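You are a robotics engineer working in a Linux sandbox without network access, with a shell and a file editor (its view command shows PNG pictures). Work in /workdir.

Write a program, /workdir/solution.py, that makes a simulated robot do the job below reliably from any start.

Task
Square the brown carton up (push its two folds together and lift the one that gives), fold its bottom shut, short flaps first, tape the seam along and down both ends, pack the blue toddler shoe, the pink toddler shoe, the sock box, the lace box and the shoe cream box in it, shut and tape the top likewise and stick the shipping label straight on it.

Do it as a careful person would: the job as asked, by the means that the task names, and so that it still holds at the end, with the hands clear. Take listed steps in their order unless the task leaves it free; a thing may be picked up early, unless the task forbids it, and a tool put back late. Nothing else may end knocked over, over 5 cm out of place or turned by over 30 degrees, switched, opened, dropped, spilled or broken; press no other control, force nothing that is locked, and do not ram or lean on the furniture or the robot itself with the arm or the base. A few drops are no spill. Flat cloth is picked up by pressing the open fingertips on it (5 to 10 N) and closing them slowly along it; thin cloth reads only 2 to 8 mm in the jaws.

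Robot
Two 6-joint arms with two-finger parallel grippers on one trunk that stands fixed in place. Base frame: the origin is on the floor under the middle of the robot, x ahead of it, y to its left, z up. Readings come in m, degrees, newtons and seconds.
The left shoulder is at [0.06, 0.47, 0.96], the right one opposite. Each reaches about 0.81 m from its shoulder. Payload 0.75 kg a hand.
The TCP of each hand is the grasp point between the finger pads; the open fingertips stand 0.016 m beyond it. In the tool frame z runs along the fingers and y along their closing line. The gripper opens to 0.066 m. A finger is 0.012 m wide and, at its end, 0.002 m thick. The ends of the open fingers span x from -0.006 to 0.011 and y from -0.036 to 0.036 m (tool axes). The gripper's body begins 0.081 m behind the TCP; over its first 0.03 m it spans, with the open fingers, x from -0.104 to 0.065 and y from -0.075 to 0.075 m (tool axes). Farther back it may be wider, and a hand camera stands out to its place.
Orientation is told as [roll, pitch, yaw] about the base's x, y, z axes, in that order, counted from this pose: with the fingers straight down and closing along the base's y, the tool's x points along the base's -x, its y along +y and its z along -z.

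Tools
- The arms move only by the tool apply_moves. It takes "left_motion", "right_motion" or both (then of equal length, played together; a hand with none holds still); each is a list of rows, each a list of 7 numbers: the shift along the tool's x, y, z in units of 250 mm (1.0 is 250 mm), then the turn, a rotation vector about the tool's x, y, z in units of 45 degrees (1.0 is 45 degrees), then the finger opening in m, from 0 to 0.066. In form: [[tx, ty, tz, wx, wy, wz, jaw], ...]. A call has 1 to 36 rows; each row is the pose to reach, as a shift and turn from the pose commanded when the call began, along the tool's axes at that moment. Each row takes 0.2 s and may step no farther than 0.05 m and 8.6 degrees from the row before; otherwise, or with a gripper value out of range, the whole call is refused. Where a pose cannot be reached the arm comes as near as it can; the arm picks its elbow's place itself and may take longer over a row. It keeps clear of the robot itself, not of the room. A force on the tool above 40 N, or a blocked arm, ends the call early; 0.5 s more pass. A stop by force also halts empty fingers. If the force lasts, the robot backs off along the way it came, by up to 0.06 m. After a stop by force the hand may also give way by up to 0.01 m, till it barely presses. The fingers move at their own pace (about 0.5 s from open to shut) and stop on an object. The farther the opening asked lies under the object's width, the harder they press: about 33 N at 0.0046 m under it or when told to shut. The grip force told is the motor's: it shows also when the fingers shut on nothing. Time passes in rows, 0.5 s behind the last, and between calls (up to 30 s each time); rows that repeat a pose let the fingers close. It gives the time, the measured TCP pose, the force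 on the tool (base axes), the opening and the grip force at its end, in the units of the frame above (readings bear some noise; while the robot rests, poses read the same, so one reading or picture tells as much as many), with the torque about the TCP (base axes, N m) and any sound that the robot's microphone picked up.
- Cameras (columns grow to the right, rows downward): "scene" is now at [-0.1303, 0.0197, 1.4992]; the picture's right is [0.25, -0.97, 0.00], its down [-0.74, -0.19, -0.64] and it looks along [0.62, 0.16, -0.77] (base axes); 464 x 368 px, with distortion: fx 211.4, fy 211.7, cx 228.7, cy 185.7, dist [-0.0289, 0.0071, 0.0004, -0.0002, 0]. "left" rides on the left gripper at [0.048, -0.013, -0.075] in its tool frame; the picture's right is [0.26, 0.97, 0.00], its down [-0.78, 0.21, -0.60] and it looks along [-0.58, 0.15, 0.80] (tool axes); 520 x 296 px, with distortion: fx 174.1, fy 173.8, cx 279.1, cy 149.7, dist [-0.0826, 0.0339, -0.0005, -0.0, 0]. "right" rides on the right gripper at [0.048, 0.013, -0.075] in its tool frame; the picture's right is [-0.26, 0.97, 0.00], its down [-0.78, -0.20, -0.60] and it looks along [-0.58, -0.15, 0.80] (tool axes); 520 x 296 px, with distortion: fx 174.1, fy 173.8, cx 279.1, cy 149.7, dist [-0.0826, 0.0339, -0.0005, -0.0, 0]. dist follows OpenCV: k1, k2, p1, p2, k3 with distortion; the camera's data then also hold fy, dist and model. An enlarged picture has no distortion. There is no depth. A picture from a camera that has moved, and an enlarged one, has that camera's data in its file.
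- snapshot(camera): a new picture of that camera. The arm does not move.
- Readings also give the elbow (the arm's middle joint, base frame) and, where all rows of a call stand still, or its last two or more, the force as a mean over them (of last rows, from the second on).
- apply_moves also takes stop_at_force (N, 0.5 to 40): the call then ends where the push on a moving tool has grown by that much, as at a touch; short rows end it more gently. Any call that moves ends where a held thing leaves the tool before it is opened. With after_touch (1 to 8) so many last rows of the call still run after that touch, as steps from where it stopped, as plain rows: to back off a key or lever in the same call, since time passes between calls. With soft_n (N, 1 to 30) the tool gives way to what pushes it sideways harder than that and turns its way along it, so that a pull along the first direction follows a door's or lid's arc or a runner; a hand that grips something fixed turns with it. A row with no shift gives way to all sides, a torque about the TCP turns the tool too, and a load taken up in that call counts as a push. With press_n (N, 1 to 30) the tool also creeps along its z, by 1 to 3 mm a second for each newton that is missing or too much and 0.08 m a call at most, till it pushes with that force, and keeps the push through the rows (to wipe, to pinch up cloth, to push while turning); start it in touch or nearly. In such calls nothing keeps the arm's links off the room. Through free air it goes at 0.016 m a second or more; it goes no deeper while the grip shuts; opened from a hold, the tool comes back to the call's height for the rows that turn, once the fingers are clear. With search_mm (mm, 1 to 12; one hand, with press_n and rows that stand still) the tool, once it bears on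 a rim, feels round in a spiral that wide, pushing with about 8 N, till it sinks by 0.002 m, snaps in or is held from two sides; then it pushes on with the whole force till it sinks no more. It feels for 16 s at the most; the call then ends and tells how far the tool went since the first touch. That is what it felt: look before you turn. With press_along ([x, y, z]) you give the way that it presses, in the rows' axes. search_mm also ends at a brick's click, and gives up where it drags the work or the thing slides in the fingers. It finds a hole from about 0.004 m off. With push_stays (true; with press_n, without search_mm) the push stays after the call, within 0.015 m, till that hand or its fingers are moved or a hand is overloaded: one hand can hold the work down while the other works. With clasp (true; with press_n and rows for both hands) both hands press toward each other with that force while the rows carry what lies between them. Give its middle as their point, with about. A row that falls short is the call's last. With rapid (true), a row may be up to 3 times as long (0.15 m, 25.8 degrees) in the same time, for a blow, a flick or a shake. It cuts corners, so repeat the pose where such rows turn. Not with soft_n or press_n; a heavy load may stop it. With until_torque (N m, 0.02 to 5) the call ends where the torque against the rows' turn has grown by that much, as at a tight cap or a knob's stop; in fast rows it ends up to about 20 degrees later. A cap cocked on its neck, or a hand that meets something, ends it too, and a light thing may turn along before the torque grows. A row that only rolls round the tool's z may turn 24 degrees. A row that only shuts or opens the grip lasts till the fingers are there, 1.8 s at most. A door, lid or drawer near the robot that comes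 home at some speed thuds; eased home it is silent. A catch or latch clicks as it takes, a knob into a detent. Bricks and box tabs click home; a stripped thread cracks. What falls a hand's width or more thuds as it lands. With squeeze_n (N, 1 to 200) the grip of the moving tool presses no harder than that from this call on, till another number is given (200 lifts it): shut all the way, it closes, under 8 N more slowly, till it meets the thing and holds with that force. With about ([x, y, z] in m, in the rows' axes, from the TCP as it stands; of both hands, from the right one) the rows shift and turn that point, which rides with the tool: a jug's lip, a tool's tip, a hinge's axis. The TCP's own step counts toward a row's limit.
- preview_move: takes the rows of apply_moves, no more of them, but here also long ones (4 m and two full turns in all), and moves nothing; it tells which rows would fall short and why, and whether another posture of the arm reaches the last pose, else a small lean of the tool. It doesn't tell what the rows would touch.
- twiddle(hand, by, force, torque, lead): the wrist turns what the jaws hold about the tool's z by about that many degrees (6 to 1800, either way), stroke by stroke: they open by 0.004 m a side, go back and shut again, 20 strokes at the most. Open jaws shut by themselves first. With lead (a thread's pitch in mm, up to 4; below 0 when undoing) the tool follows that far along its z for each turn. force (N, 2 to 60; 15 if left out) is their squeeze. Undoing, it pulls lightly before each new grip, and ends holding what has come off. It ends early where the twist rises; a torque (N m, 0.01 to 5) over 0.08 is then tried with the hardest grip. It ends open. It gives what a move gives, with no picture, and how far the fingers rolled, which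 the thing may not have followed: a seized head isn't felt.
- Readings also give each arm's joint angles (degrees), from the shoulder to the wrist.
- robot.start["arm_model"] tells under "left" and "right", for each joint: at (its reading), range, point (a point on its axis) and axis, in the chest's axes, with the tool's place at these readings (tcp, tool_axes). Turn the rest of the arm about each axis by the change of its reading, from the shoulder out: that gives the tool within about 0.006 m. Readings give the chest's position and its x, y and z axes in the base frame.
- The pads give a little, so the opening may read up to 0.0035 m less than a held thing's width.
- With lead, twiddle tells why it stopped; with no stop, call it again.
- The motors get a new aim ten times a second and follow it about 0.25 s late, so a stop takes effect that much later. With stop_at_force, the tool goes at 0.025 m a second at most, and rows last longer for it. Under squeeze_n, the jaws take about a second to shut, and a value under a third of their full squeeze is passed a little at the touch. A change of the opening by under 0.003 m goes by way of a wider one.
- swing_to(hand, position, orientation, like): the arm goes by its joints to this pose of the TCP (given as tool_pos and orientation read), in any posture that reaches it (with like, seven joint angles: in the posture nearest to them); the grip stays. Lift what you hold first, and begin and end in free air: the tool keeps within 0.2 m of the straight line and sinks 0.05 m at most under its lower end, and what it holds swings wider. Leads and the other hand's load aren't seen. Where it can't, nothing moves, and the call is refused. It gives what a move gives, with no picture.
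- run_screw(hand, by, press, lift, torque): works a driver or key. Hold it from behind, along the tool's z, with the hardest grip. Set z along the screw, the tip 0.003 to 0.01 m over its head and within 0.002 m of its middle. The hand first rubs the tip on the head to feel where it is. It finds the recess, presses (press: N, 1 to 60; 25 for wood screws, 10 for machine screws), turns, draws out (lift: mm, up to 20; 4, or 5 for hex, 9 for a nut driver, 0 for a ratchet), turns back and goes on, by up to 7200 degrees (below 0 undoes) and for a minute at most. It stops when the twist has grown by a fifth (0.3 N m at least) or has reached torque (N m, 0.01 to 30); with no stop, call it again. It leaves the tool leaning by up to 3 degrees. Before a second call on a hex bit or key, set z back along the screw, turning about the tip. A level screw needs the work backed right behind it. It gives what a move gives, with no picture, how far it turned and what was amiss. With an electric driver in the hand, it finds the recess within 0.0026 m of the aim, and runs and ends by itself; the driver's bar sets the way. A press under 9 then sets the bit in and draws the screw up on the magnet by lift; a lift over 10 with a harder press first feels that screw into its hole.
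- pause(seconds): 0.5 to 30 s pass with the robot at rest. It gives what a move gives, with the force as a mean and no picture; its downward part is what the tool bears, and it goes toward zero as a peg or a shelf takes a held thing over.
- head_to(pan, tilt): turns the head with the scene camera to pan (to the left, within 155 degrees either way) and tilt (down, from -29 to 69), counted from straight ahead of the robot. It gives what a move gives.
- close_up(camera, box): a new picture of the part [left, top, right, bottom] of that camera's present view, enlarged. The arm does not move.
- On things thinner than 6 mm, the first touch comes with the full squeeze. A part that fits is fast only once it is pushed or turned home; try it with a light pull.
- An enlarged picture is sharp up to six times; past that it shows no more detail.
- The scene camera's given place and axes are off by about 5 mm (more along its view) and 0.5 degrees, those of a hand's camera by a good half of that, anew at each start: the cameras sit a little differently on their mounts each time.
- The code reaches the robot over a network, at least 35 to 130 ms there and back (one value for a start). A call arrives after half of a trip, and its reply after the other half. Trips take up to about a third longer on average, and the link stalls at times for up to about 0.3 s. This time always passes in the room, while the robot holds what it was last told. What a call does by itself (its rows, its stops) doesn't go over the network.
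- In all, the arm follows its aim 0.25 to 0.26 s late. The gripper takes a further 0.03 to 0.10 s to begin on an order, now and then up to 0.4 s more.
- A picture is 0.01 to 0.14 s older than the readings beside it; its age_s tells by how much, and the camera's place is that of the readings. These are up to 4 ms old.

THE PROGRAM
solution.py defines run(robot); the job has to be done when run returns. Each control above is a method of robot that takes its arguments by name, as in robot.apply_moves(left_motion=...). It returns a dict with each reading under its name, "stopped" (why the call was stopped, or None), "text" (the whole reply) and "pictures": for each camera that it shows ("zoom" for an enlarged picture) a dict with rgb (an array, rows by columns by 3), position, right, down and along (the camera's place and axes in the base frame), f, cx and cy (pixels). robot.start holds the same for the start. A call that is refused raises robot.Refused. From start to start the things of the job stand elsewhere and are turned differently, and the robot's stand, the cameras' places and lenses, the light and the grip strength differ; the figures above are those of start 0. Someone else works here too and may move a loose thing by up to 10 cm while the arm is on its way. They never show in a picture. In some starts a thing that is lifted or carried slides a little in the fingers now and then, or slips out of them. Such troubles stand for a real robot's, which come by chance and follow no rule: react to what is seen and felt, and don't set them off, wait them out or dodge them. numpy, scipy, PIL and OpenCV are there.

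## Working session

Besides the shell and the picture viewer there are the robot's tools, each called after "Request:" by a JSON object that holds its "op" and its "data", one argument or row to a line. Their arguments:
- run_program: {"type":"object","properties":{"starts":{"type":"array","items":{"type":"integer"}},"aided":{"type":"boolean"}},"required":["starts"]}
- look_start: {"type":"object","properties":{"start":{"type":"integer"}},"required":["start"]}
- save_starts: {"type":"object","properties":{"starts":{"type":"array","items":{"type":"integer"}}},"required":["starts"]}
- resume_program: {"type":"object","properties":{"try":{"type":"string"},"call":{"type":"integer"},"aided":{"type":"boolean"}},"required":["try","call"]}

Start 0 reads:
time_s: 0.0
left_tool_pos: [0.3288, 0.3992, 1.0431]
left_orientation: [0.1, 1.0, 0.0]
left_wrist_force: [-0.4, -0.7, -0.6]
left_wrist_torque: [-0.01, 0.01, -0.02]
left_gripper_width: 0.0661
left_finger_force: 0.1
left_joint angles: [14.6, -14.6, 0.0, 108.9, 0.1, 86.7, 14.6]
left_elbow: [0.0429, 0.475, 1.2652]
right_tool_pos: [0.4087, -0.5683, 1.0288]
right_orientation: [0.4, 1.6, -0.2]
right_wrist_force: [-0.4, 0.5, 1.0]
right_wrist_torque: [0.0, 0.03, -0.01]
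right_gripper_width: 0.0661
right_finger_force: 0.2
right_joint angles: [-15.7, 1.9, 0.0, 93.8, -0.1, 86.0, -15.5]
right_elbow: [0.1269, -0.4888, 1.2579]
chest position: [-0.0001, 0.0, 0.9601]
chest axes: [[1.0, -0.0002, 0.0], [0.0002, 1.0, 0.0], [0.0, 0.0, 1.0]]
head pan, tilt: [14.4, 50.2]
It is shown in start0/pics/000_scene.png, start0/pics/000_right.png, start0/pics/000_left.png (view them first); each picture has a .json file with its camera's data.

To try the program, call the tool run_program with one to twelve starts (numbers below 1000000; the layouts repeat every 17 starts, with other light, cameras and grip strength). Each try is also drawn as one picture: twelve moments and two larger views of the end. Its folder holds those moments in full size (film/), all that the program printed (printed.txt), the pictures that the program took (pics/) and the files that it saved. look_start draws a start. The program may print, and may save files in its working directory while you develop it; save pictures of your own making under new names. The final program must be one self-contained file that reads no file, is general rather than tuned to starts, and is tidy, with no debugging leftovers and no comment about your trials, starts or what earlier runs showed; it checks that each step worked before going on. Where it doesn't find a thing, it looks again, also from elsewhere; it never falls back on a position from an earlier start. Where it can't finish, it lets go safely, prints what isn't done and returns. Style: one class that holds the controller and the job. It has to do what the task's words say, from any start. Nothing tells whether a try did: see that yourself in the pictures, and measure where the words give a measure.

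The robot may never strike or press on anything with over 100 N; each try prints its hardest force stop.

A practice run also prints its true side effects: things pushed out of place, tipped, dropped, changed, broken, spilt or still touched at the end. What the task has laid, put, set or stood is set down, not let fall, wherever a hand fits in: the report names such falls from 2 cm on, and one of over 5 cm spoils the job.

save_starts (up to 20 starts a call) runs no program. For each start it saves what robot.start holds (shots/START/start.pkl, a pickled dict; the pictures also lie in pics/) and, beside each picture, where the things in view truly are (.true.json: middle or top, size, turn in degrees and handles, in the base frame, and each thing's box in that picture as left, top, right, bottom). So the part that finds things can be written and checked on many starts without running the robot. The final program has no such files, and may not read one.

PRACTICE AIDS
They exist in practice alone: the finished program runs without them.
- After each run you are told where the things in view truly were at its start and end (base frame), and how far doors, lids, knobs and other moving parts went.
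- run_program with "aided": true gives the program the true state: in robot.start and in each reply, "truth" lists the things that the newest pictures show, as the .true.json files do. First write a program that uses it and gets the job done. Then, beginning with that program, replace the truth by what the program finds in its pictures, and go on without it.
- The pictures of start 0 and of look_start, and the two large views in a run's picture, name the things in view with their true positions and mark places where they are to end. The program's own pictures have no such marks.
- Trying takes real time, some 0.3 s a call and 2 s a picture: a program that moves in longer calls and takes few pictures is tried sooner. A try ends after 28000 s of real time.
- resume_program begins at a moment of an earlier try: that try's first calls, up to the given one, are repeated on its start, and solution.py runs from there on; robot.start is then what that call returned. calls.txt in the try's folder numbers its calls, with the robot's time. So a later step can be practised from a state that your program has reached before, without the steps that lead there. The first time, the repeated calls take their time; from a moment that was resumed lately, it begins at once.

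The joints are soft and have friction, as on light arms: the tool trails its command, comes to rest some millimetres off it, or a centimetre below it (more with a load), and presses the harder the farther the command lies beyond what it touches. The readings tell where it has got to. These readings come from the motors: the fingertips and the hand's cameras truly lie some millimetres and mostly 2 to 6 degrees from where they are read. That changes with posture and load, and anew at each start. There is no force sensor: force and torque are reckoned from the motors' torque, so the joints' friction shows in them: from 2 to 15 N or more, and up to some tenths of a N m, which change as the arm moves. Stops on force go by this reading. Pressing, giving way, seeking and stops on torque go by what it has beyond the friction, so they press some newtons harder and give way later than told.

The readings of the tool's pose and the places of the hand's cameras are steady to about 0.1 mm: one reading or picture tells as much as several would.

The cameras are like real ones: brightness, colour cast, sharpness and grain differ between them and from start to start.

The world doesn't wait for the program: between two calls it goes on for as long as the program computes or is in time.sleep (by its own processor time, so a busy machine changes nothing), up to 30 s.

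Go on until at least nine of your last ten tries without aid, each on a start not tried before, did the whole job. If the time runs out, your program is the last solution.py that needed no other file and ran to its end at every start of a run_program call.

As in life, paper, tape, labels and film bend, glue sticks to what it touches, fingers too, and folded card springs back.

```bash
cd /workdir; ls -laR . | head -50; cat start0/pics/*.json; nproc; free -g; python3 -V
```

```text
.:
total 16
drwxr-xr-x  4 agent agent 4096 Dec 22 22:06 .
drwxr-xr-x 22 root  root  4096 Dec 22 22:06 ..
drwxr-xr-x  2 agent agent 4096 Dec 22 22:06 pics
drwxr-xr-x  3 agent agent 4096 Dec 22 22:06 start0

./pics:
total 8
drwxr-xr-x 2 agent agent 4096 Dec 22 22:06 .
drwxr-xr-x 4 agent agent 4096 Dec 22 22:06 ..

./start0:
total 12
drwxr-xr-x 3 agent agent 4096 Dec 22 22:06 .
drwxr-xr-x 4 agent agent 4096 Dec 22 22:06 ..
drwxr-xr-x 2 agent agent 4096 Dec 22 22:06 pics

./start0/pics:
total 696
drwxr-xr-x 2 agent agent   4096 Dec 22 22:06 .
drwxr-xr-x 3 agent agent   4096 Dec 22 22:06 ..
-rw-r--r-- 1 agent agent    274 Jan  1  1970 000_left.json
-rw-r--r-- 1 agent agent 214735 Jan  1  1970 000_left.png
-rw-r--r-- 1 agent agent    273 Jan  1  1970 000_right.json
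-rw-r--r-- 1 agent agent 196315 Jan  1  1970 000_right.png
-rw-r--r-- 1 agent agent    278 Jan  1  1970 000_scene.json
-rw-r--r-- 1 agent agent 276865 Jan  1  1970 000_scene.png
{"position": [0.2804, 0.3863, 1.1177], "right": [-0.256, 0.9666, 0.0062], "down": [0.7854, 0.2043, 0.5844], "along": [0.5635, 0.1545, -0.8115], "f": 174.1, "cx": 279.1, "cy": 149.7, "fy": 173.8, "dist": [-0.0826, 0.0339, -0.0005, -0.0, 0], "model": "radial", "age_s": 0.081}{"position": [0.363, -0.5559, 1.1045], "right": [0.2584, 0.966, -0.001], "down": [0.7912, -0.211, 0.574], "along": [0.5544, -0.1492, -0.8188], "f": 174.1, "cx": 279.1, "cy": 149.7, "fy": 173.8, "dist": [-0.0826, 0.0339, -0.0005, -0.0, 0], "model": "radial", "age_s": 0.111}{"position": [-0.1303, 0.0197, 1.4992], "right": [0.2486, -0.9686, 0.0], "down": [-0.7438, -0.1909, -0.6406], "along": [0.6205, 0.1593, -0.7679], "f": 211.4, "cx": 228.7, "cy": 185.7, "fy": 211.7, "dist": [-0.0289, 0.0071, 0.0004, -0.0002, 0], "model": "radial", "age_s": 0.086}2
               total        used        free      shared  buff/cache   available
Mem:               3           0           3           0           0           3
Swap:              0           0           0
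Python 3.13.15
```

View /workdir/start0/pics/000_scene.png

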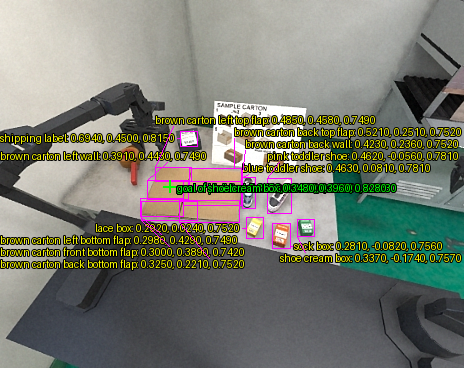

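View /workdir/start0/pics/000_right.png

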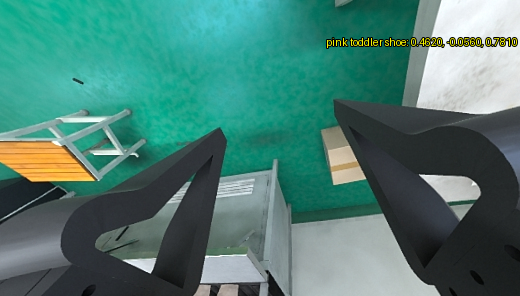

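View /workdir/start0/pics/000_left.png

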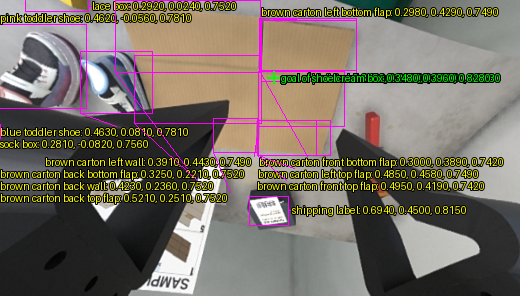

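Request:
{"op": "save_starts", "data": {
  "starts": [0,1,2,3,4,5,6,7,8,9,10,11,12,13,14,15,16]
}}

```text
shots/0: start.pkl, pics/000_scene.true.json, pics/000_right.true.json, pics/000_left.true.json
shots/1: start.pkl, pics/000_scene.true.json, pics/000_right.true.json, pics/000_left.true.json
shots/2: start.pkl, pics/000_scene.true.json, pics/000_right.true.json, pics/000_left.true.json
shots/3: start.pkl, pics/000_scene.true.json, pics/000_right.true.json, pics/000_left.true.json
shots/4: start.pkl, pics/000_scene.true.json, pics/000_right.true.json, pics/000_left.true.json
shots/5: start.pkl, pics/000_scene.true.json, pics/000_right.true.json, pics/000_left.true.json
shots/6: start.pkl, pics/000_scene.true.json, pics/000_right.true.json, pics/000_left.true.json
shots/7: start.pkl, pics/000_scene.true.json, pics/000_right.true.json, pics/000_left.true.json
shots/8: start.pkl, pics/000_scene.true.json, pics/000_right.true.json, pics/000_left.true.json
shots/9: start.pkl, pics/000_scene.true.json, pics/000_right.true.json, pics/000_left.true.json
shots/10: start.pkl, pics/000_scene.true.json, pics/000_right.true.json, pics/000_left.true.json
shots/11: start.pkl, pics/000_scene.true.json, pics/000_right.true.json, pics/000_left.true.json
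shots/12: start.pkl, pics/000_scene.true.json, pics/000_right.true.json, pics/000_left.true.json
shots/13: start.pkl, pics/000_scene.true.json, pics/000_right.true.json, pics/000_left.true.json
shots/14: start.pkl, pics/000_scene.true.json, pics/000_right.true.json, pics/000_left.true.json
shots/15: start.pkl, pics/000_scene.true.json, pics/000_right.true.json, pics/000_left.true.json
shots/16: start.pkl, pics/000_scene.true.json, pics/000_right.true.json, pics/000_left.true.json
```

Request:
{"op": "look_start", "data": {
  "start": 0
}}

```text
time_s: 0.0
left_tool_pos: [0.3288, 0.3992, 1.0431]
left_orientation: [0.1, 1.0, 0.0]
left_wrist_force: [-0.4, -0.7, -0.6]
left_wrist_torque: [-0.01, 0.01, -0.02]
left_gripper_width: 0.0661
left_finger_force: 0.1
left_joint angles: [14.6, -14.6, 0.0, 108.9, 0.1, 86.7, 14.6]
left_elbow: [0.0429, 0.475, 1.2652]
right_tool_pos: [0.4087, -0.5683, 1.0288]
right_orientation: [0.4, 1.6, -0.2]
right_wrist_force: [-0.4, 0.5, 1.0]
right_wrist_torque: [0.0, 0.03, -0.01]
right_gripper_width: 0.0661
right_finger_force: 0.2
right_joint angles: [-15.7, 1.9, 0.0, 93.8, -0.1, 86.0, -15.5]
right_elbow: [0.1269, -0.4888, 1.2579]
chest position: [-0.0001, 0.0, 0.9601]
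chest axes: [[1.0, -0.0002, 0.0], [0.0002, 1.0, 0.0], [0.0, 0.0, 1.0]]
head pan, tilt: [14.4, 50.2]
pictures: runs/002_start0/pics/000_scene.png, runs/002_start0/pics/000_right.png, runs/002_start0/pics/000_left.png
```

```bash
cd /workdir; ls -R shots/0 runs; cat shots/0/pics/000_scene.true.json; echo; python3 -c "
import pickle
d=pickle.load(open('shots/0/start.pkl','rb'))
for k,v in d.items():
    if k=='pictures':
        for c,p in v.items(): print(c,{a:(b if a!='rgb' else b.shape) for a,b in p.items()})
    else: print(k,v)
"; pip list 2>/dev/null
```

```text
runs:
002_start0

runs/002_start0:
pics

runs/002_start0/pics:
000_left.json
000_left.png
000_right.json
000_right.png
000_scene.json
000_scene.png

shots/0:
pics
start.pkl

shots/0/pics:
000_left.json
000_left.png
000_left.true.json
000_right.json
000_right.png
000_right.true.json
000_scene.json
000_scene.png
000_scene.true.json
{"time_s": 0.0, "things": [{"name": "blue toddler shoe", "centre": [0.463, 0.081, 0.781], "size": [0.16, 0.061, 0.083], "yaw": 6.0, "tilt": 0, "foot_top_z": [0.74, 0.823], "box": [242, 177, 255, 208]}, {"name": "brown carton inside", "top": [0.348, 0.396, 0.828], "size": [0.238, 0.158], "yaw": -81.0}, {"name": "pink toddler shoe", "centre": [0.462, -0.056, 0.781], "size": [0.16, 0.061, 0.083], "yaw": 153.0, "tilt": 0, "foot_top_z": [0.74, 0.823], "box": [267, 178, 291, 213]}, {"name": "sock box", "centre": [0.281, -0.082, 0.756], "size": [0.048, 0.08, 0.032], "yaw": -96.0, "tilt": 0, "foot_top_z": [0.74, 0.772], "box": [272, 223, 290, 248]}, {"name": "lace box", "centre": [0.292, 0.024, 0.752], "size": [0.04, 0.07, 0.024], "yaw": -105.0, "tilt": 0, "foot_top_z": [0.74, 0.764], "box": [246, 217, 263, 238]}, {"name": "shoe cream box", "centre": [0.337, -0.174, 0.757], "size": [0.042,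 0.06, 0.034], "yaw": -76.0, "tilt": 0, "foot_top_z": [0.74, 0.774], "box": [297, 219, 314, 236]}, {"name": "shipping label", "centre": [0.694, 0.45, 0.815], "size": [0.076, 0.114, 0.0], "yaw": -61.0, "tilt": 0, "foot_top_z": [0.814, 0.816], "box": [180, 131, 197, 146]}, {"name": "brown carton left bottom flap", "centre": [0.298, 0.429, 0.749], "handles": [[0.267, 0.397, 0.75]], "moves": "turns", "axis": [0.15, -0.99, 0.03], "pivot": [0.34, 0.436, 0.749], "now": 0.0, "shut_open": [90.0, 0.0], "box": [140, 198, 183, 216]}, {"name": "brown carton front bottom flap", "centre": [0.3, 0.389, 0.742], "handles": [[0.259, 0.424, 0.742]], "moves": "turns", "axis": [-0.15, 0.99, 0.0], "pivot": [0.342, 0.395, 0.742], "now": 0.0, "shut_open": [90.0, 0.0], "box": [141, 201, 197, 220]}, {"name": "brown carton left wall", "centre": [0.391, 0.443, 0.749], "moves": "turns", "axis": [-0.99, -0.15, 0.0], "pivot": [0.404, 0.359, 0.75], "now": 2.0, "shut_open": [90.0, 0.0], "box": [147, 180, 188, 199]}, {"name": "brown carton left top flap", "centre": [0.485, 0.458, 0.749], "handles": [[0.52, 0.463, 0.749]], "moves": "turns", "axis": [-0.15, 0.99, -0.03], "pivot": [0.443, 0.451, 0.749], "now": 0.0, "shut_open": [90.0, 0.0], "box": [155, 167, 191, 181]}, {"name": "brown carton back bottom flap", "centre": [0.325, 0.221, 0.752], "handles": [[0.297, 0.176, 0.752]], "moves": "turns", "axis": [0.15, -0.99, 0.0], "pivot": [0.368, 0.227, 0.752], "now": 0.0, "shut_open": [90.0, 0.0], "box": [179, 200, 239, 222]}, {"name": "brown carton front top flap", "centre": [0.495, 0.419, 0.742], "handles": [[0.53, 0.424, 0.742]], "moves": "turns", "axis": [0.15, -0.99, 0.0], "pivot": [0.452, 0.412, 0.742], "now": 0.0, "shut_open": [90.0, 0.0]}, {"name": "brown carton back wall", "centre": [0.423, 0.236, 0.752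], "moves": "turns", "axis": [-0.99, -0.15, 0.0], "pivot": [0.442, 0.112, 0.75], "now": 178.0, "shut_open": [90.0, 0.0], "box": [183, 181, 241, 205]}, {"name": "brown carton back top flap", "centre": [0.521, 0.251, 0.752], "handles": [[0.555, 0.256, 0.752]], "moves": "turns", "axis": [-0.15, 0.99, 0.0], "pivot": [0.478, 0.244, 0.752], "now": 0.0, "shut_open": [90.0, 0.0], "box": [189, 168, 241, 185]}]}
stopped None
text time_s: 0.0
left_tool_pos: [0.3288, 0.3992, 1.0431]
left_orientation: [0.1, 1.0, 0.0]
left_wrist_force: [-0.4, -0.7, -0.6]
left_wrist_torque: [-0.01, 0.01, -0.02]
left_gripper_width: 0.0661
left_finger_force: 0.1
left_joint angles: [14.6, -14.6, 0.0, 108.9, 0.1, 86.7, 14.6]
left_elbow: [0.0429, 0.475, 1.2652]
right_tool_pos: [0.4087, -0.5683, 1.0288]
right_orientation: [0.4, 1.6, -0.2]
right_wrist_force: [-0.4, 0.5, 1.0]
right_wrist_torque: [0.0, 0.03, -0.01]
right_gripper_width: 0.0661
right_finger_force: 0.2
right_joint angles: [-15.7, 1.9, 0.0, 93.8, -0.1, 86.0, -15.5]
right_elbow: [0.1269, -0.4888, 1.2579]
chest position: [-0.0001, 0.0, 0.9601]
chest axes: [[1.0, -0.0002, 0.0], [0.0002, 1.0, 0.0], [0.0, 0.0, 1.0]]
head pan, tilt: [14.4, 50.2]
time_s 0.0
left_tool_pos [0.3288, 0.3992, 1.0431]
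left_orientation [0.1, 1.0, 0.0]
left_wrist_force [-0.4, -0.7, -0.6]
left_wrist_torque [-0.01, 0.01, -0.02]
left_gripper_width 0.0661
left_finger_force 0.1
left_joint angles [14.6, -14.6, 0.0, 108.9, 0.1, 86.7, 14.6]
left_elbow [0.0429, 0.475, 1.2652]
right_tool_pos [0.4087, -0.5683, 1.0288]
right_orientation [0.4, 1.6, -0.2]
right_wrist_force [-0.4, 0.5, 1.0]
right_wrist_torque [0.0, 0.03, -0.01]
right_gripper_width 0.0661
right_finger_force 0.2
right_joint angles [-15.7, 1.9, 0.0, 93.8, -0.1, 86.0, -15.5]
right_elbow [0.1269, -0.4888, 1.2579]
chest position [-0.0001, 0.0, 0.9601]
chest axes [[1.0, -0.0002, 0.0], [0.0002, 1.0, 0.0], [0.0, 0.0, 1.0]]
head pan, tilt [14.4, 50.2]
scene {'position': array([-0.1303,  0.0197,  1.4992]), 'right': array([ 0.2486, -0.9686,  0.    ]), 'down': array([-0.7438, -0.1909, -0.6406]), 'along': array([ 0.6205,  0.1593, -0.7679]), 'f': 211.4, 'cx': 228.7, 'cy': 185.7, 'fy': 211.7, 'dist': array([-0.0289,  0.0071,  0.0004, -0.0002,  0.    ]), 'model': 'radial', 'age_s': 0.086, 'rgb': (368, 464, 3)}
right {'position': array([ 0.363 , -0.5559,  1.1045]), 'right': array([ 0.2584,  0.966 , -0.001 ]), 'down': array([ 0.7912, -0.211 ,  0.574 ]), 'along': array([ 0.5544, -0.1492, -0.8188]), 'f': 174.1, 'cx': 279.1, 'cy': 149.7, 'fy': 173.8, 'dist': array([-0.0826,  0.0339, -0.0005, -0.    ,  0.    ]), 'model': 'radial', 'age_s': 0.111, 'rgb': (296, 520, 3)}
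left {'position': array([0.2804, 0.3863, 1.1177]), 'right': array([-0.256 ,  0.9666,  0.0062]), 'down': array([0.7854, 0.2043, 0.5844]), 'along': array([ 0.5635,  0.1545, -0.8115]), 'f': 174.1, 'cx': 279.1, 'cy': 149.7, 'fy': 173.8, 'dist': array([-0.0826,  0.0339, -0.0005, -0.    ,  0.    ]), 'model': 'radial', 'age_s': 0.081, 'rgb': (296, 520, 3)}
arm_model {'left': {'at': [14.63, -14.58, 0.0, 108.9, 0.14, 86.68, 14.59], 'range': [[-175.0, 175.0], [-104.0, 70.0], [0.0, 0.0], [2.0, 178.0], [-175.0, 175.0], [-105.0, 126.0], [-175.0, 175.0]], 'point': [[0.06, 0.47, -0.048], [0.06, 0.47, 0.0], [0.06, 0.47, 0.0], [0.0427, 0.4745, 0.3053], [0.2357, 0.4242, 0.2903], [0.3321, 0.399, 0.2827], [0.3303, 0.3992, 0.178]], 'axis': [[0.0, 0.0, -1.0], [0.2525, 0.9676, 0.0], [0.0, 0.0, 0.0], [0.2525, 0.9676, 0.0], [-0.9649, 0.2518, 0.0753], [0.2523, 0.9676, -0.0025], [0.0175, -0.002, 0.9998]], 'slides': [False, False, False, False, False, False, False], 'tcp': [0.3287, 0.3994, 0.083], 'tool_axes': [[-0.9999, -0.0003, 0.0167], [-0.0003, 1.0, 0.002], [-0.0167, 0.002, -0.9999]]}, 'right': {'at': [-15.66, 1.88, 0.0, 93.76, -0.09, 86.01, -15.55], 'range': [[-175.0, 175.0], [-104.0, 70.0], [0.0, 0.0], [2.0, 178.0], [-175.0, 175.0], [-105.0, 126.0], [-175.0, 175.0]], 'point': [[0.06, -0.47, -0.0481], [0.06, -0.47, 0.0], [0.06, -0.47, 0.0], [0.1268, -0.4887, 0.2979], [0.3184, -0.5425, 0.2782], [0.4143, -0.5693, 0.2684], [0.4113, -0.5687, 0.1637]], 'axis': [[0.0, 0.0, 1.0], [0.2699, 0.9629, 0.0], [0.0, 0.0, 0.0], [0.2699, 0.9629, 0.0], [0.9582, -0.2686, -0.0984], [0.2698, 0.9629, -0.0016], [-0.0283, 0.0063, -0.9996]], 'slides': [False, False, False, False, False, False, False], 'tcp': [0.4087, -0.5681, 0.0687], 'tool_axes': [[-0.9996, 0.0026, 0.0276], [0.0027, 1.0, 0.0062], [-0.0275, 0.0063, -0.9996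]]}}
```

```bash
cd /workdir; python3 -c "
import cv2, numpy as np, scipy
print(cv2.__version__, np.__version__, scipy.__version__)
ims=[cv2.imread(f'shots/{i}/pics/000_scene.png') for i in range(17)]
print([i.shape for i in ims])
im=cv2.resize(ims[0][70:290,80:370],None,fx=4,fy=4,interpolation=cv2.INTER_CUBIC)
cv2.imwrite('pics/a.png',im)
rows=[np.hstack([ims[r*4+c][60:320,40:424] for c in range(4)]) for r in range(4)]
cv2.imwrite('pics/b.png',np.vstack(rows))
"; python3 -c "import mujoco" ; python3 -c "import matplotlib"; python3 -c "import torch"; python3 -c "import numba"; which gcc g++
```

```text
4.12.0 2.3.5 1.16.1
[(368, 464, 3), (368, 464, 3), (368, 464, 3), (368, 464, 3), (368, 464, 3), (368, 464, 3), (368, 464, 3), (368, 464, 3), (368, 464, 3), (368, 464, 3), (368, 464, 3), (368, 464, 3), (368, 464, 3), (368, 464, 3), (368, 464, 3), (368, 464, 3), (368, 464, 3)]Traceback (most recent call last):
  File "<string>", line 1, in <module>
    import matplotlib
ModuleNotFoundError: No module named 'matplotlib'
Traceback (most recent call last):
  File "<string>", line 1, in <module>
    import torch
ModuleNotFoundError: No module named 'torch'
Traceback (most recent call last):
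  File "<string>", line 1, in <module>
    import numba
ModuleNotFoundError: No module named 'numba'
which: no gcc in (/usr/local/sbin:/usr/local/bin:/usr/sbin:/usr/bin:/sbin:/bin)
which: no g++ in (/usr/local/sbin:/usr/local/bin:/usr/sbin:/usr/bin:/sbin:/bin)
```

View /workdir/pics/a.png

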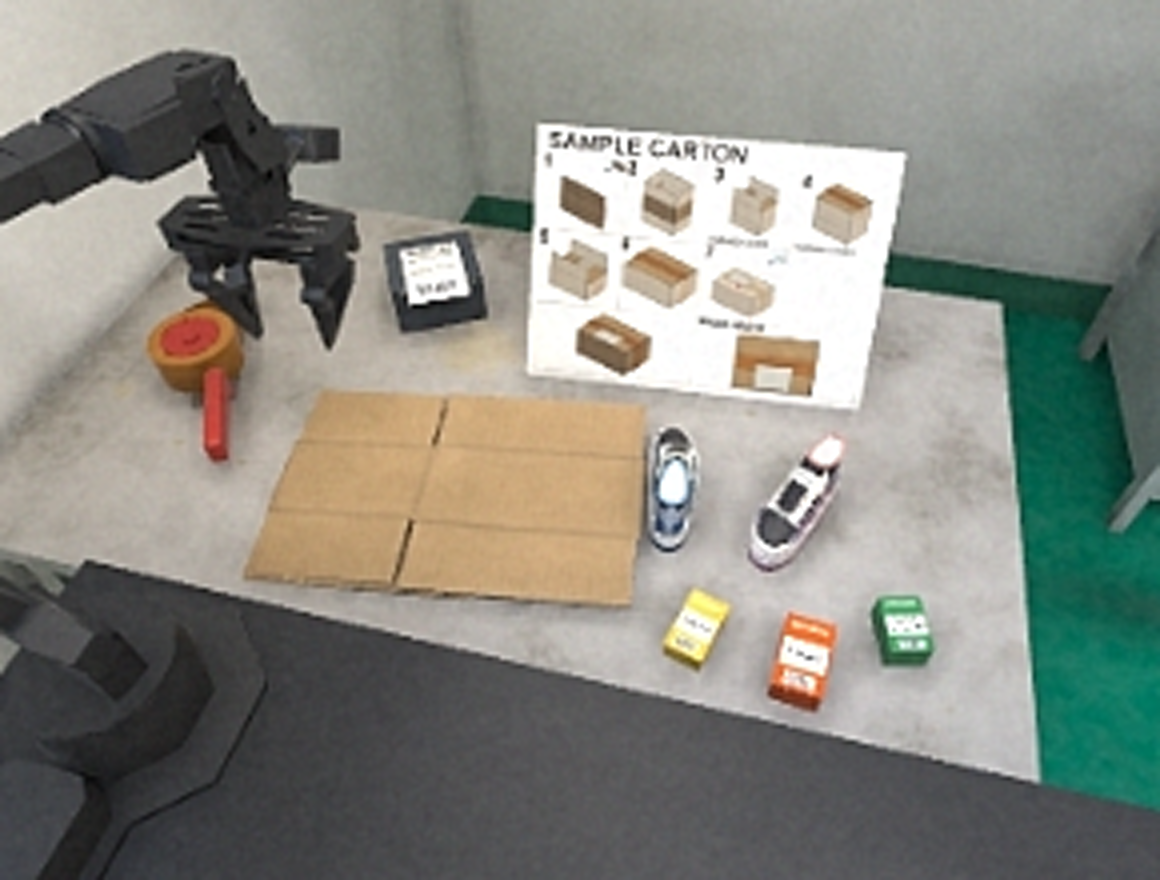

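View /workdir/pics/b.png

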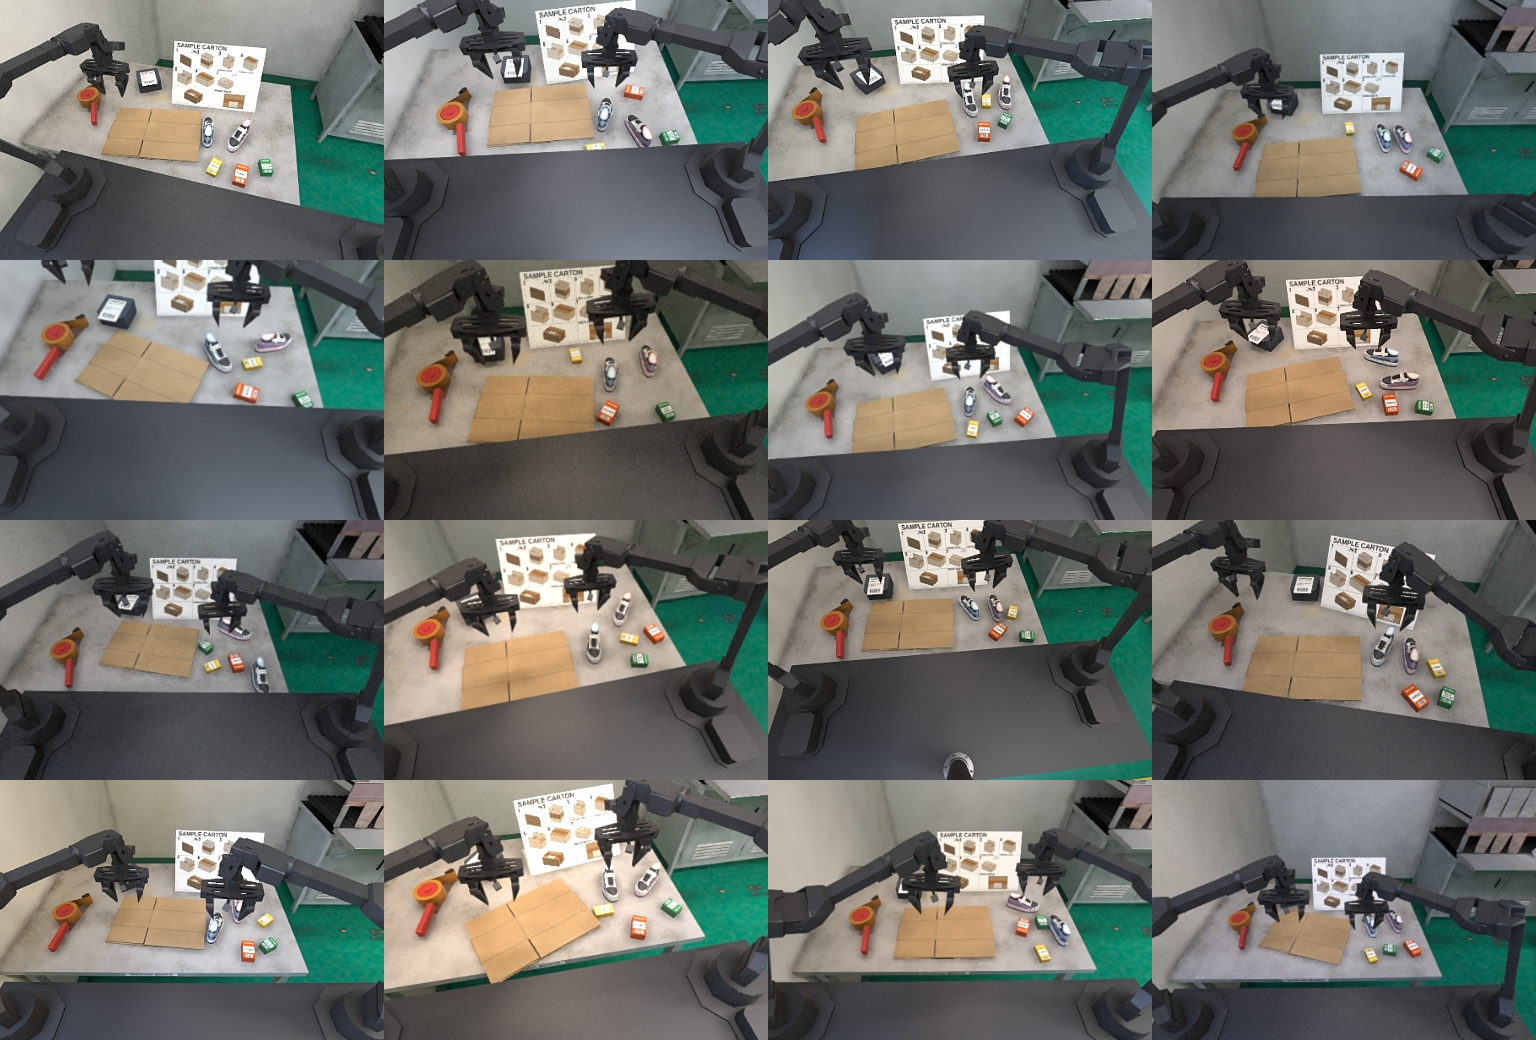

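```bash
cd /workdir; python3 -c "
import json,pickle
for i in range(17):
    T={}
    for c in ['scene','left','right']:
        for t in json.load(open(f'shots/{i}/pics/000_{c}.true.json'))['things']: T[t['name']]=t
    d=pickle.load(open(f'shots/{i}/start.pkl','rb'))
    print(i,d['chest position'],d['head pan, tilt'],d['pictures']['scene']['position'],d['pictures']['scene']['f'],d['pictures']['left']['f'],d['arm_model']['left']['point'][1])
    for n,t in T.items():
        if 'flap' in n or 'wall' in n: continue
        print('    ',n,t.get('centre',t.get('top')),t['size'],t['yaw'],t.get('foot_top_z'),t.get('handles',''))
"
cat > solution.py <<'E'
def run(robot):
    print(robot.start.get('truth'))
    print([a for a in dir(robot) if not a.startswith('_')])
    for b in ([208,98,262,140],[255,100,310,142],[208,132,262,174],[252,132,308,174],[105,135,165,190],[165,120,215,160],[135,160,250,230],[230,165,320,250]):
        r=robot.close_up(camera='scene',box=b)
    print(r['text'])
    print({k:v for k,v in r['pictures']['zoom'].items() if k!='rgb'}, r['pictures']['zoom']['rgb'].shape)
    r=robot.apply_moves(left_motion=[[0,0.1,0,0,0,0,0.066]])
    print(r['text']); print(r.keys(), r['pictures'].keys())
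E
```

```text
0 [-0.0001, 0.0, 0.9601] [14.4, 50.2] [-0.1303  0.0197  1.4992] 211.4 174.1 [0.06, 0.47, 0.0]
     blue toddler shoe [0.463, 0.081, 0.781] [0.16, 0.061, 0.083] 6.0 [0.74, 0.823] 
     brown carton inside [0.348, 0.396, 0.828] [0.238, 0.158] -81.0 None 
     pink toddler shoe [0.462, -0.056, 0.781] [0.16, 0.061, 0.083] 153.0 [0.74, 0.823] 
     sock box [0.281, -0.082, 0.756] [0.048, 0.08, 0.032] -96.0 [0.74, 0.772] 
     lace box [0.292, 0.024, 0.752] [0.04, 0.07, 0.024] -105.0 [0.74, 0.764] 
     shoe cream box [0.337, -0.174, 0.757] [0.042, 0.06, 0.034] -76.0 [0.74, 0.774] 
     shipping label [0.694, 0.45, 0.815] [0.076, 0.114, 0.0] -61.0 [0.814, 0.816] 
1 [-0.0, 0.0001, 0.9602] [-2.9, 57.4] [-0.1356 -0.0036  1.4897] 214.6 174.1 [0.06, 0.47, 0.0]
     blue toddler shoe [0.373, -0.159, 0.781] [0.16, 0.061, 0.083] -20.0 [0.74, 0.823] 
     brown carton inside [0.351, 0.189, 0.828] [0.238, 0.158] -88.0 None 
     pink toddler shoe [0.283, -0.278, 0.781] [0.16, 0.061, 0.083] 12.0 [0.74, 0.823] 
     sock box [0.482, -0.303, 0.756] [0.048, 0.08, 0.032] -18.0 [0.74, 0.772] 
     lace box [0.216, -0.105, 0.752] [0.04, 0.07, 0.024] 5.0 [0.74, 0.764] 
     shoe cream box [0.247, -0.392, 0.757] [0.042, 0.06, 0.034] 7.0 [0.74, 0.774] 
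     shipping label [0.605, 0.219, 0.815] [0.076, 0.114, 0.0] -90.0 [0.814, 0.816] 
     carton leaflet [0.689, -0.114, 0.873] [0.42, 0.193, 0.265] -82.0 [0.74, 1.005] 
2 [0.0, 0.0001, 0.96] [-7.9, 56.0] [-0.1346 -0.0099  1.4914] 205.5 174.1 [0.06, 0.47, 0.0]
     blue toddler shoe [0.481, -0.158, 0.781] [0.16, 0.061, 0.083] -179.0 [0.74, 0.823] 
     brown carton inside [0.306, 0.22, 0.828] [0.238, 0.158] -85.0 None 
     pink toddler shoe [0.502, -0.336, 0.781] [0.16, 0.061, 0.083] 164.0 [0.74, 0.823] 
     sock box [0.312, -0.192, 0.756] [0.048, 0.08, 0.032] -102.0 [0.74, 0.772] 
     lace box [0.479, -0.24, 0.752] [0.04, 0.07, 0.024] -101.0 [0.74, 0.764] 
     shoe cream box [0.354, -0.295, 0.757] [0.042, 0.06, 0.034] -130.0 [0.74, 0.774] 
     shipping label [0.671, 0.3, 0.815] [0.076, 0.114, 0.0] -53.0 [0.814, 0.816] 
3 [-0.0, -0.0, 0.96] [0.0, 46.8] [-1.247e-01  1.000e-04  1.504e+00] 206.4 174.1 [0.06, 0.47, 0.0]
     blue toddler shoe [0.499, -0.211, 0.781] [0.16, 0.061, 0.083] 2.0 [0.74, 0.823] 
     brown carton inside [0.295, 0.211, 0.828] [0.238, 0.158] -85.0 None 
     pink toddler shoe [0.49, -0.3, 0.781] [0.16, 0.061, 0.083] 4.0 [0.74, 0.823] 
     sock box [0.319, -0.298, 0.756] [0.048, 0.08, 0.032] 142.0 [0.74, 0.772] 
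     lace box [0.56, -0.055, 0.752] [0.04, 0.07, 0.024] -84.0 [0.74, 0.764] 
     shoe cream box [0.395, -0.426, 0.757] [0.042, 0.06, 0.034] 134.0 [0.74, 0.774] 
     shipping label [0.7, 0.3, 0.815] [0.076, 0.114, 0.0] -104.0 [0.814, 0.816] 
     red tape gun [0.48, 0.433, 0.769] [0.307, 0.125, 0.058] -2.0 [0.74, 0.798] [[0.386, 0.42, 0.769]]
4 [-0.0, -0.0, 0.96] [2.5, 60.1] [-0.1387  0.003   1.4864] 237.8 174.1 [0.06, 0.47, 0.0]
     blue toddler shoe [0.416, -0.082, 0.781] [0.16, 0.061, 0.083] -149.0 [0.74, 0.823] 
     brown carton inside [0.324, 0.288, 0.828] [0.238, 0.158] -113.0 None 
     pink toddler shoe [0.489, -0.31, 0.781] [0.16, 0.061, 0.083] -71.0 [0.74, 0.823] 
     sock box [0.259, -0.183, 0.756] [0.048, 0.08, 0.032] -18.0 [0.74, 0.772] 
     lace box [0.389, -0.217, 0.752] [0.04, 0.07, 0.024] -165.0 [0.74, 0.764] 
     shoe cream box [0.235, -0.375, 0.757] [0.042, 0.06, 0.034] -68.0 [0.74, 0.774] 
     shipping label [0.583, 0.336, 0.815] [0.076, 0.114, 0.0] -102.0 [0.814, 0.816] 
     label feeder [0.608, 0.33, 0.777] [0.12, 0.118, 0.075] -102.0 [0.74, 0.815] 
5 [-0.0001, -0.0001, 0.9601] [-7.0, 53.4] [-0.1316 -0.0092  1.4949] 247.3 174.1 [0.06, 0.47, 0.0]
     blue toddler shoe [0.448, -0.239, 0.781] [0.16, 0.061, 0.083] -15.0 [0.74, 0.823] 
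     brown carton inside [0.302, 0.15, 0.828] [0.238, 0.158] -100.0 None 
     pink toddler shoe [0.497, -0.408, 0.781] [0.16, 0.061, 0.083] -12.0 [0.74, 0.823] 
     sock box [0.275, -0.193, 0.756] [0.048, 0.08, 0.032] -127.0 [0.74, 0.772] 
     lace box [0.562, -0.118, 0.752] [0.04, 0.07, 0.024] 93.0 [0.74, 0.764] 
     shoe cream box [0.253, -0.393, 0.757] [0.042, 0.06, 0.034] -78.0 [0.74, 0.774] 
     shipping label [0.608, 0.234, 0.815] [0.076, 0.114, 0.0] -89.0 [0.814, 0.816] 
6 [-0.0001, -0.0, 0.9601] [-4.5, 48.8] [-0.1268 -0.0062  1.5011] 202.1 174.1 [0.06, 0.47, 0.0]
     blue toddler shoe [0.424, -0.117, 0.781] [0.16, 0.061, 0.083] -14.0 [0.74, 0.823] 
     brown carton inside [0.289, 0.258, 0.828] [0.238, 0.158] -81.0 None 
     pink toddler shoe [0.46, -0.252, 0.781] [0.16, 0.061, 0.083] -144.0 [0.74, 0.823] 
     sock box [0.317, -0.343, 0.756] [0.048, 0.08, 0.032] 38.0 [0.74, 0.772] 
     lace box [0.28, -0.111, 0.752] [0.04, 0.07, 0.024] -105.0 [0.74, 0.764] 
     shoe cream box [0.321, -0.211, 0.757] [0.042, 0.06, 0.034] 111.0 [0.74, 0.774] 
     shipping label [0.694, 0.284, 0.815] [0.076, 0.114, 0.0] -53.0 [0.814, 0.816] 
7 [0.0, -0.0001, 0.9599] [-1.8, 55.6] [-0.1335 -0.0023  1.492 ] 217.8 174.1 [0.06, 0.47, 0.0]
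     blue toddler shoe [0.529, -0.207, 0.781] [0.16, 0.061, 0.083] 62.0 [0.74, 0.823] 
     brown carton inside [0.308, 0.236, 0.828] [0.238, 0.158] -79.0 None 
     pink toddler shoe [0.385, -0.258, 0.781] [0.16, 0.061, 0.083] 82.0 [0.74, 0.823] 
     sock box [0.285, -0.205, 0.756] [0.048, 0.08, 0.032] -87.0 [0.74, 0.772] 
     lace box [0.354, -0.109, 0.752] [0.04, 0.07, 0.024] -67.0 [0.74, 0.764] 
     shoe cream box [0.264, -0.335, 0.757] [0.042, 0.06, 0.034] -14.0 [0.74, 0.774] 
     shipping label [0.653, 0.347, 0.815] [0.076, 0.114, 0.0] -121.0 [0.814, 0.816] 
     carton leaflet [0.713, -0.015, 0.873] [0.42, 0.193, 0.265] -88.0 [0.74, 1.005] 
8 [0.0001, 0.0001, 0.9599] [0.6, 52.2] [-1.2990e-01  8.0000e-04  1.4964e+00] 198.8 174.1 [0.06, 0.47, 0.0]
     blue toddler shoe [0.275, -0.291, 0.781] [0.16, 0.061, 0.083] 180.0 [0.74, 0.823] 
     brown carton inside [0.421, 0.277, 0.828] [0.238, 0.158] -100.0 None 
     pink toddler shoe [0.538, -0.223, 0.781] [0.16, 0.061, 0.083] -116.0 [0.74, 0.823] 
     sock box [0.354, -0.202, 0.756] [0.048, 0.08, 0.032] 101.0 [0.74, 0.772] 
     lace box [0.338, -0.096, 0.752] [0.04, 0.07, 0.024] -157.0 [0.74, 0.764] 
     shoe cream box [0.44, -0.072, 0.757] [0.042, 0.06, 0.034] 133.0 [0.74, 0.774] 
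     shipping label [0.697, 0.328, 0.815] [0.076, 0.114, 0.0] -101.0 [0.814, 0.816] 
     carton leaflet [0.737, -0.011, 0.873] [0.42, 0.193, 0.265] -90.0 [0.74, 1.005] 
9 [0.0, -0.0001, 0.9601] [-12.4, 54.0] [-0.1335 -0.0162  1.494 ] 226.1 174.1 [0.06, 0.47, 0.0]
     blue toddler shoe [0.382, -0.22, 0.781] [0.16, 0.061, 0.083] 162.0 [0.74, 0.823] 
     brown carton inside [0.298, 0.174, 0.828] [0.238, 0.158] -90.0 None 
     pink toddler shoe [0.535, -0.396, 0.781] [0.16, 0.061, 0.083] 141.0 [0.74, 0.823] 
     sock box [0.386, -0.485, 0.756] [0.048, 0.08, 0.032] 104.0 [0.74, 0.772] 
     lace box [0.382, -0.374, 0.752] [0.04, 0.07, 0.024] 151.0 [0.74, 0.764] 
     shoe cream box [0.272, -0.373, 0.757] [0.042, 0.06, 0.034] 166.0 [0.74, 0.774] 
     shipping label [0.654, 0.247, 0.815] [0.076, 0.114, 0.0] -70.0 [0.814, 0.816] 
10 [0.0001, -0.0001, 0.9602] [-5.2, 62.1] [-0.1414 -0.0059  1.4841] 186.0 174.1 [0.06, 0.47, 0.0]
     blue toddler shoe [0.452, -0.119, 0.781] [0.16, 0.061, 0.083] 21.0 [0.74, 0.823] 
     brown carton inside [0.347, 0.264, 0.828] [0.238, 0.158] -93.0 None 
     pink toddler shoe [0.437, -0.246, 0.781] [0.16, 0.061, 0.083] 0.0 [0.74, 0.823] 
     sock box [0.299, -0.232, 0.756] [0.048, 0.08, 0.032] 42.0 [0.74, 0.772] 
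     lace box [0.403, -0.325, 0.752] [0.04, 0.07, 0.024] -112.0 [0.74, 0.764] 
     shoe cream box [0.26, -0.357, 0.757] [0.042, 0.06, 0.034] 169.0 [0.74, 0.774] 
     shipping label [0.585, 0.335, 0.815] [0.076, 0.114, 0.0] -90.0 [0.814, 0.816] 
     label feeder [0.611, 0.335, 0.777] [0.12, 0.118, 0.075] -90.0 [0.74, 0.815] 
11 [0.0001, 0.0002, 0.96] [9.4, 51.1] [-0.1298  0.0128  1.4979] 243.9 174.1 [0.06, 0.47, 0.0]
     blue toddler shoe [0.472, -0.051, 0.781] [0.16, 0.061, 0.083] 156.0 [0.74, 0.823] 
     brown carton inside [0.297, 0.308, 0.828] [0.238, 0.158] -82.0 None 
     pink toddler shoe [0.458, -0.158, 0.781] [0.16, 0.061, 0.083] -1.0 [0.74, 0.823] 
     sock box [0.281, -0.168, 0.756] [0.048, 0.08, 0.032] -48.0 [0.74, 0.772] 
     lace box [0.414, -0.248, 0.752] [0.04, 0.07, 0.024] -69.0 [0.74, 0.764] 
     shoe cream box [0.297, -0.273, 0.757] [0.042, 0.06, 0.034] -106.0 [0.74, 0.774] 
     shipping label [0.735, 0.325, 0.815] [0.076, 0.114, 0.0] -84.0 [0.814, 0.816] 
     red tape gun [0.436, 0.577, 0.769] [0.307, 0.125, 0.058] 22.0 [0.74, 0.798] [[0.355, 0.527, 0.769]]
12 [-0.0001, 0.0002, 0.96] [0.2, 46.0] [-1.2410e-01  2.0000e-04  1.5051e+00] 217.6 174.1 [0.06, 0.47, 0.0]
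     blue toddler shoe [0.465, -0.113, 0.781] [0.16, 0.061, 0.083] -20.0 [0.74, 0.823] 
     brown carton inside [0.474, 0.224, 0.828] [0.238, 0.158] -96.0 None 
     pink toddler shoe [0.575, -0.228, 0.781] [0.16, 0.061, 0.083] -9.0 [0.74, 0.823] 
     sock box [0.344, -0.234, 0.756] [0.048, 0.08, 0.032] -98.0 [0.74, 0.772] 
     lace box [0.505, -0.342, 0.752] [0.04, 0.07, 0.024] -143.0 [0.74, 0.764] 
     shoe cream box [0.369, -0.321, 0.757] [0.042, 0.06, 0.034] -152.0 [0.74, 0.774] 
     shipping label [0.759, 0.303, 0.815] [0.076, 0.114, 0.0] -58.0 [0.814, 0.816] 
13 [0.0001, 0.0, 0.9599] [-10.5, 50.3] [-0.1293 -0.0143  1.4991] 252.2 174.1 [0.06, 0.47, 0.0]
     blue toddler shoe [0.546, -0.283, 0.781] [0.16, 0.061, 0.083] 171.0 [0.74, 0.823] 
     brown carton inside [0.341, 0.099, 0.828] [0.238, 0.158] -67.0 None 
     pink toddler shoe [0.533, -0.439, 0.781] [0.16, 0.061, 0.083] 127.0 [0.74, 0.823] 
     sock box [0.329, -0.329, 0.756] [0.048, 0.08, 0.032] -112.0 [0.74, 0.772] 
     lace box [0.424, -0.226, 0.752] [0.04, 0.07, 0.024] 4.0 [0.74, 0.764] 
     shoe cream box [0.389, -0.48, 0.757] [0.042, 0.06, 0.034] 120.0 [0.74, 0.774] 
     shipping label [0.722, 0.225, 0.815] [0.076, 0.114, 0.0] -125.0 [0.814, 0.816] 
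14 [-0.0, -0.0, 0.9601] [-0.6, 45.7] [-1.2370e-01 -9.0000e-04  1.5055e+00] 212.3 174.1 [0.06, 0.47, 0.0]
     blue toddler shoe [0.444, -0.457, 0.781] [0.16, 0.061, 0.083] 1.0 [0.74, 0.823] 
     brown carton inside [0.405, 0.13, 0.828] [0.238, 0.158] -90.0 None 
     pink toddler shoe [0.594, -0.331, 0.781] [0.16, 0.061, 0.083] -108.0 [0.74, 0.823] 
     sock box [0.459, -0.301, 0.756] [0.048, 0.08, 0.032] 68.0 [0.74, 0.772] 
     lace box [0.327, -0.352, 0.752] [0.04, 0.07, 0.024] -81.0 [0.74, 0.764] 
     shoe cream box [0.485, -0.392, 0.757] [0.042, 0.06, 0.034] -89.0 [0.74, 0.774] 
     shipping label [0.685, 0.235, 0.815] [0.076, 0.114, 0.0] -90.0 [0.814, 0.816] 
15 [0.0001, 0.0001, 0.96] [-0.7, 42.3] [-1.2100e-01 -1.1000e-03  1.5105e+00] 186.2 174.1 [0.06, 0.47, 0.0]
     blue toddler shoe [0.554, -0.175, 0.781] [0.16, 0.061, 0.083] 2.0 [0.74, 0.823] 
     brown carton inside [0.482, 0.255, 0.828] [0.238, 0.158] -105.0 None 
     pink toddler shoe [0.58, -0.312, 0.781] [0.16, 0.061, 0.083] 4.0 [0.74, 0.823] 
     sock box [0.397, -0.357, 0.756] [0.048, 0.08, 0.032] 109.0 [0.74, 0.772] 
     lace box [0.362, -0.151, 0.752] [0.04, 0.07, 0.024] 106.0 [0.74, 0.764] 
     shoe cream box [0.389, -0.245, 0.757] [0.042, 0.06, 0.034] 169.0 [0.74, 0.774] 
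     shipping label [0.742, 0.297, 0.815] [0.076, 0.114, 0.0] -70.0 [0.814, 0.816] 
16 [0.0001, -0.0001, 0.96] [2.8, 53.1] [-0.131   0.0038  1.4952] 225.1 174.1 [0.06, 0.47, 0.0]
     blue toddler shoe [0.479, -0.134, 0.781] [0.16, 0.061, 0.083] 31.0 [0.74, 0.823] 
     brown carton inside [0.39, 0.285, 0.828] [0.238, 0.158] -117.0 None 
     pink toddler shoe [0.47, -0.314, 0.781] [0.16, 0.061, 0.083] 98.0 [0.74, 0.823] 
     sock box [0.345, -0.33, 0.756] [0.048, 0.08, 0.032] 39.0 [0.74, 0.772] 
     lace box [0.291, -0.104, 0.752] [0.04, 0.07, 0.024] 92.0 [0.74, 0.764] 
     shoe cream box [0.239, -0.252, 0.757] [0.042, 0.06, 0.034] -84.0 [0.74, 0.774] 
     shipping label [0.709, 0.279, 0.815] [0.076, 0.114, 0.0] -81.0 [0.814, 0.816] 
```

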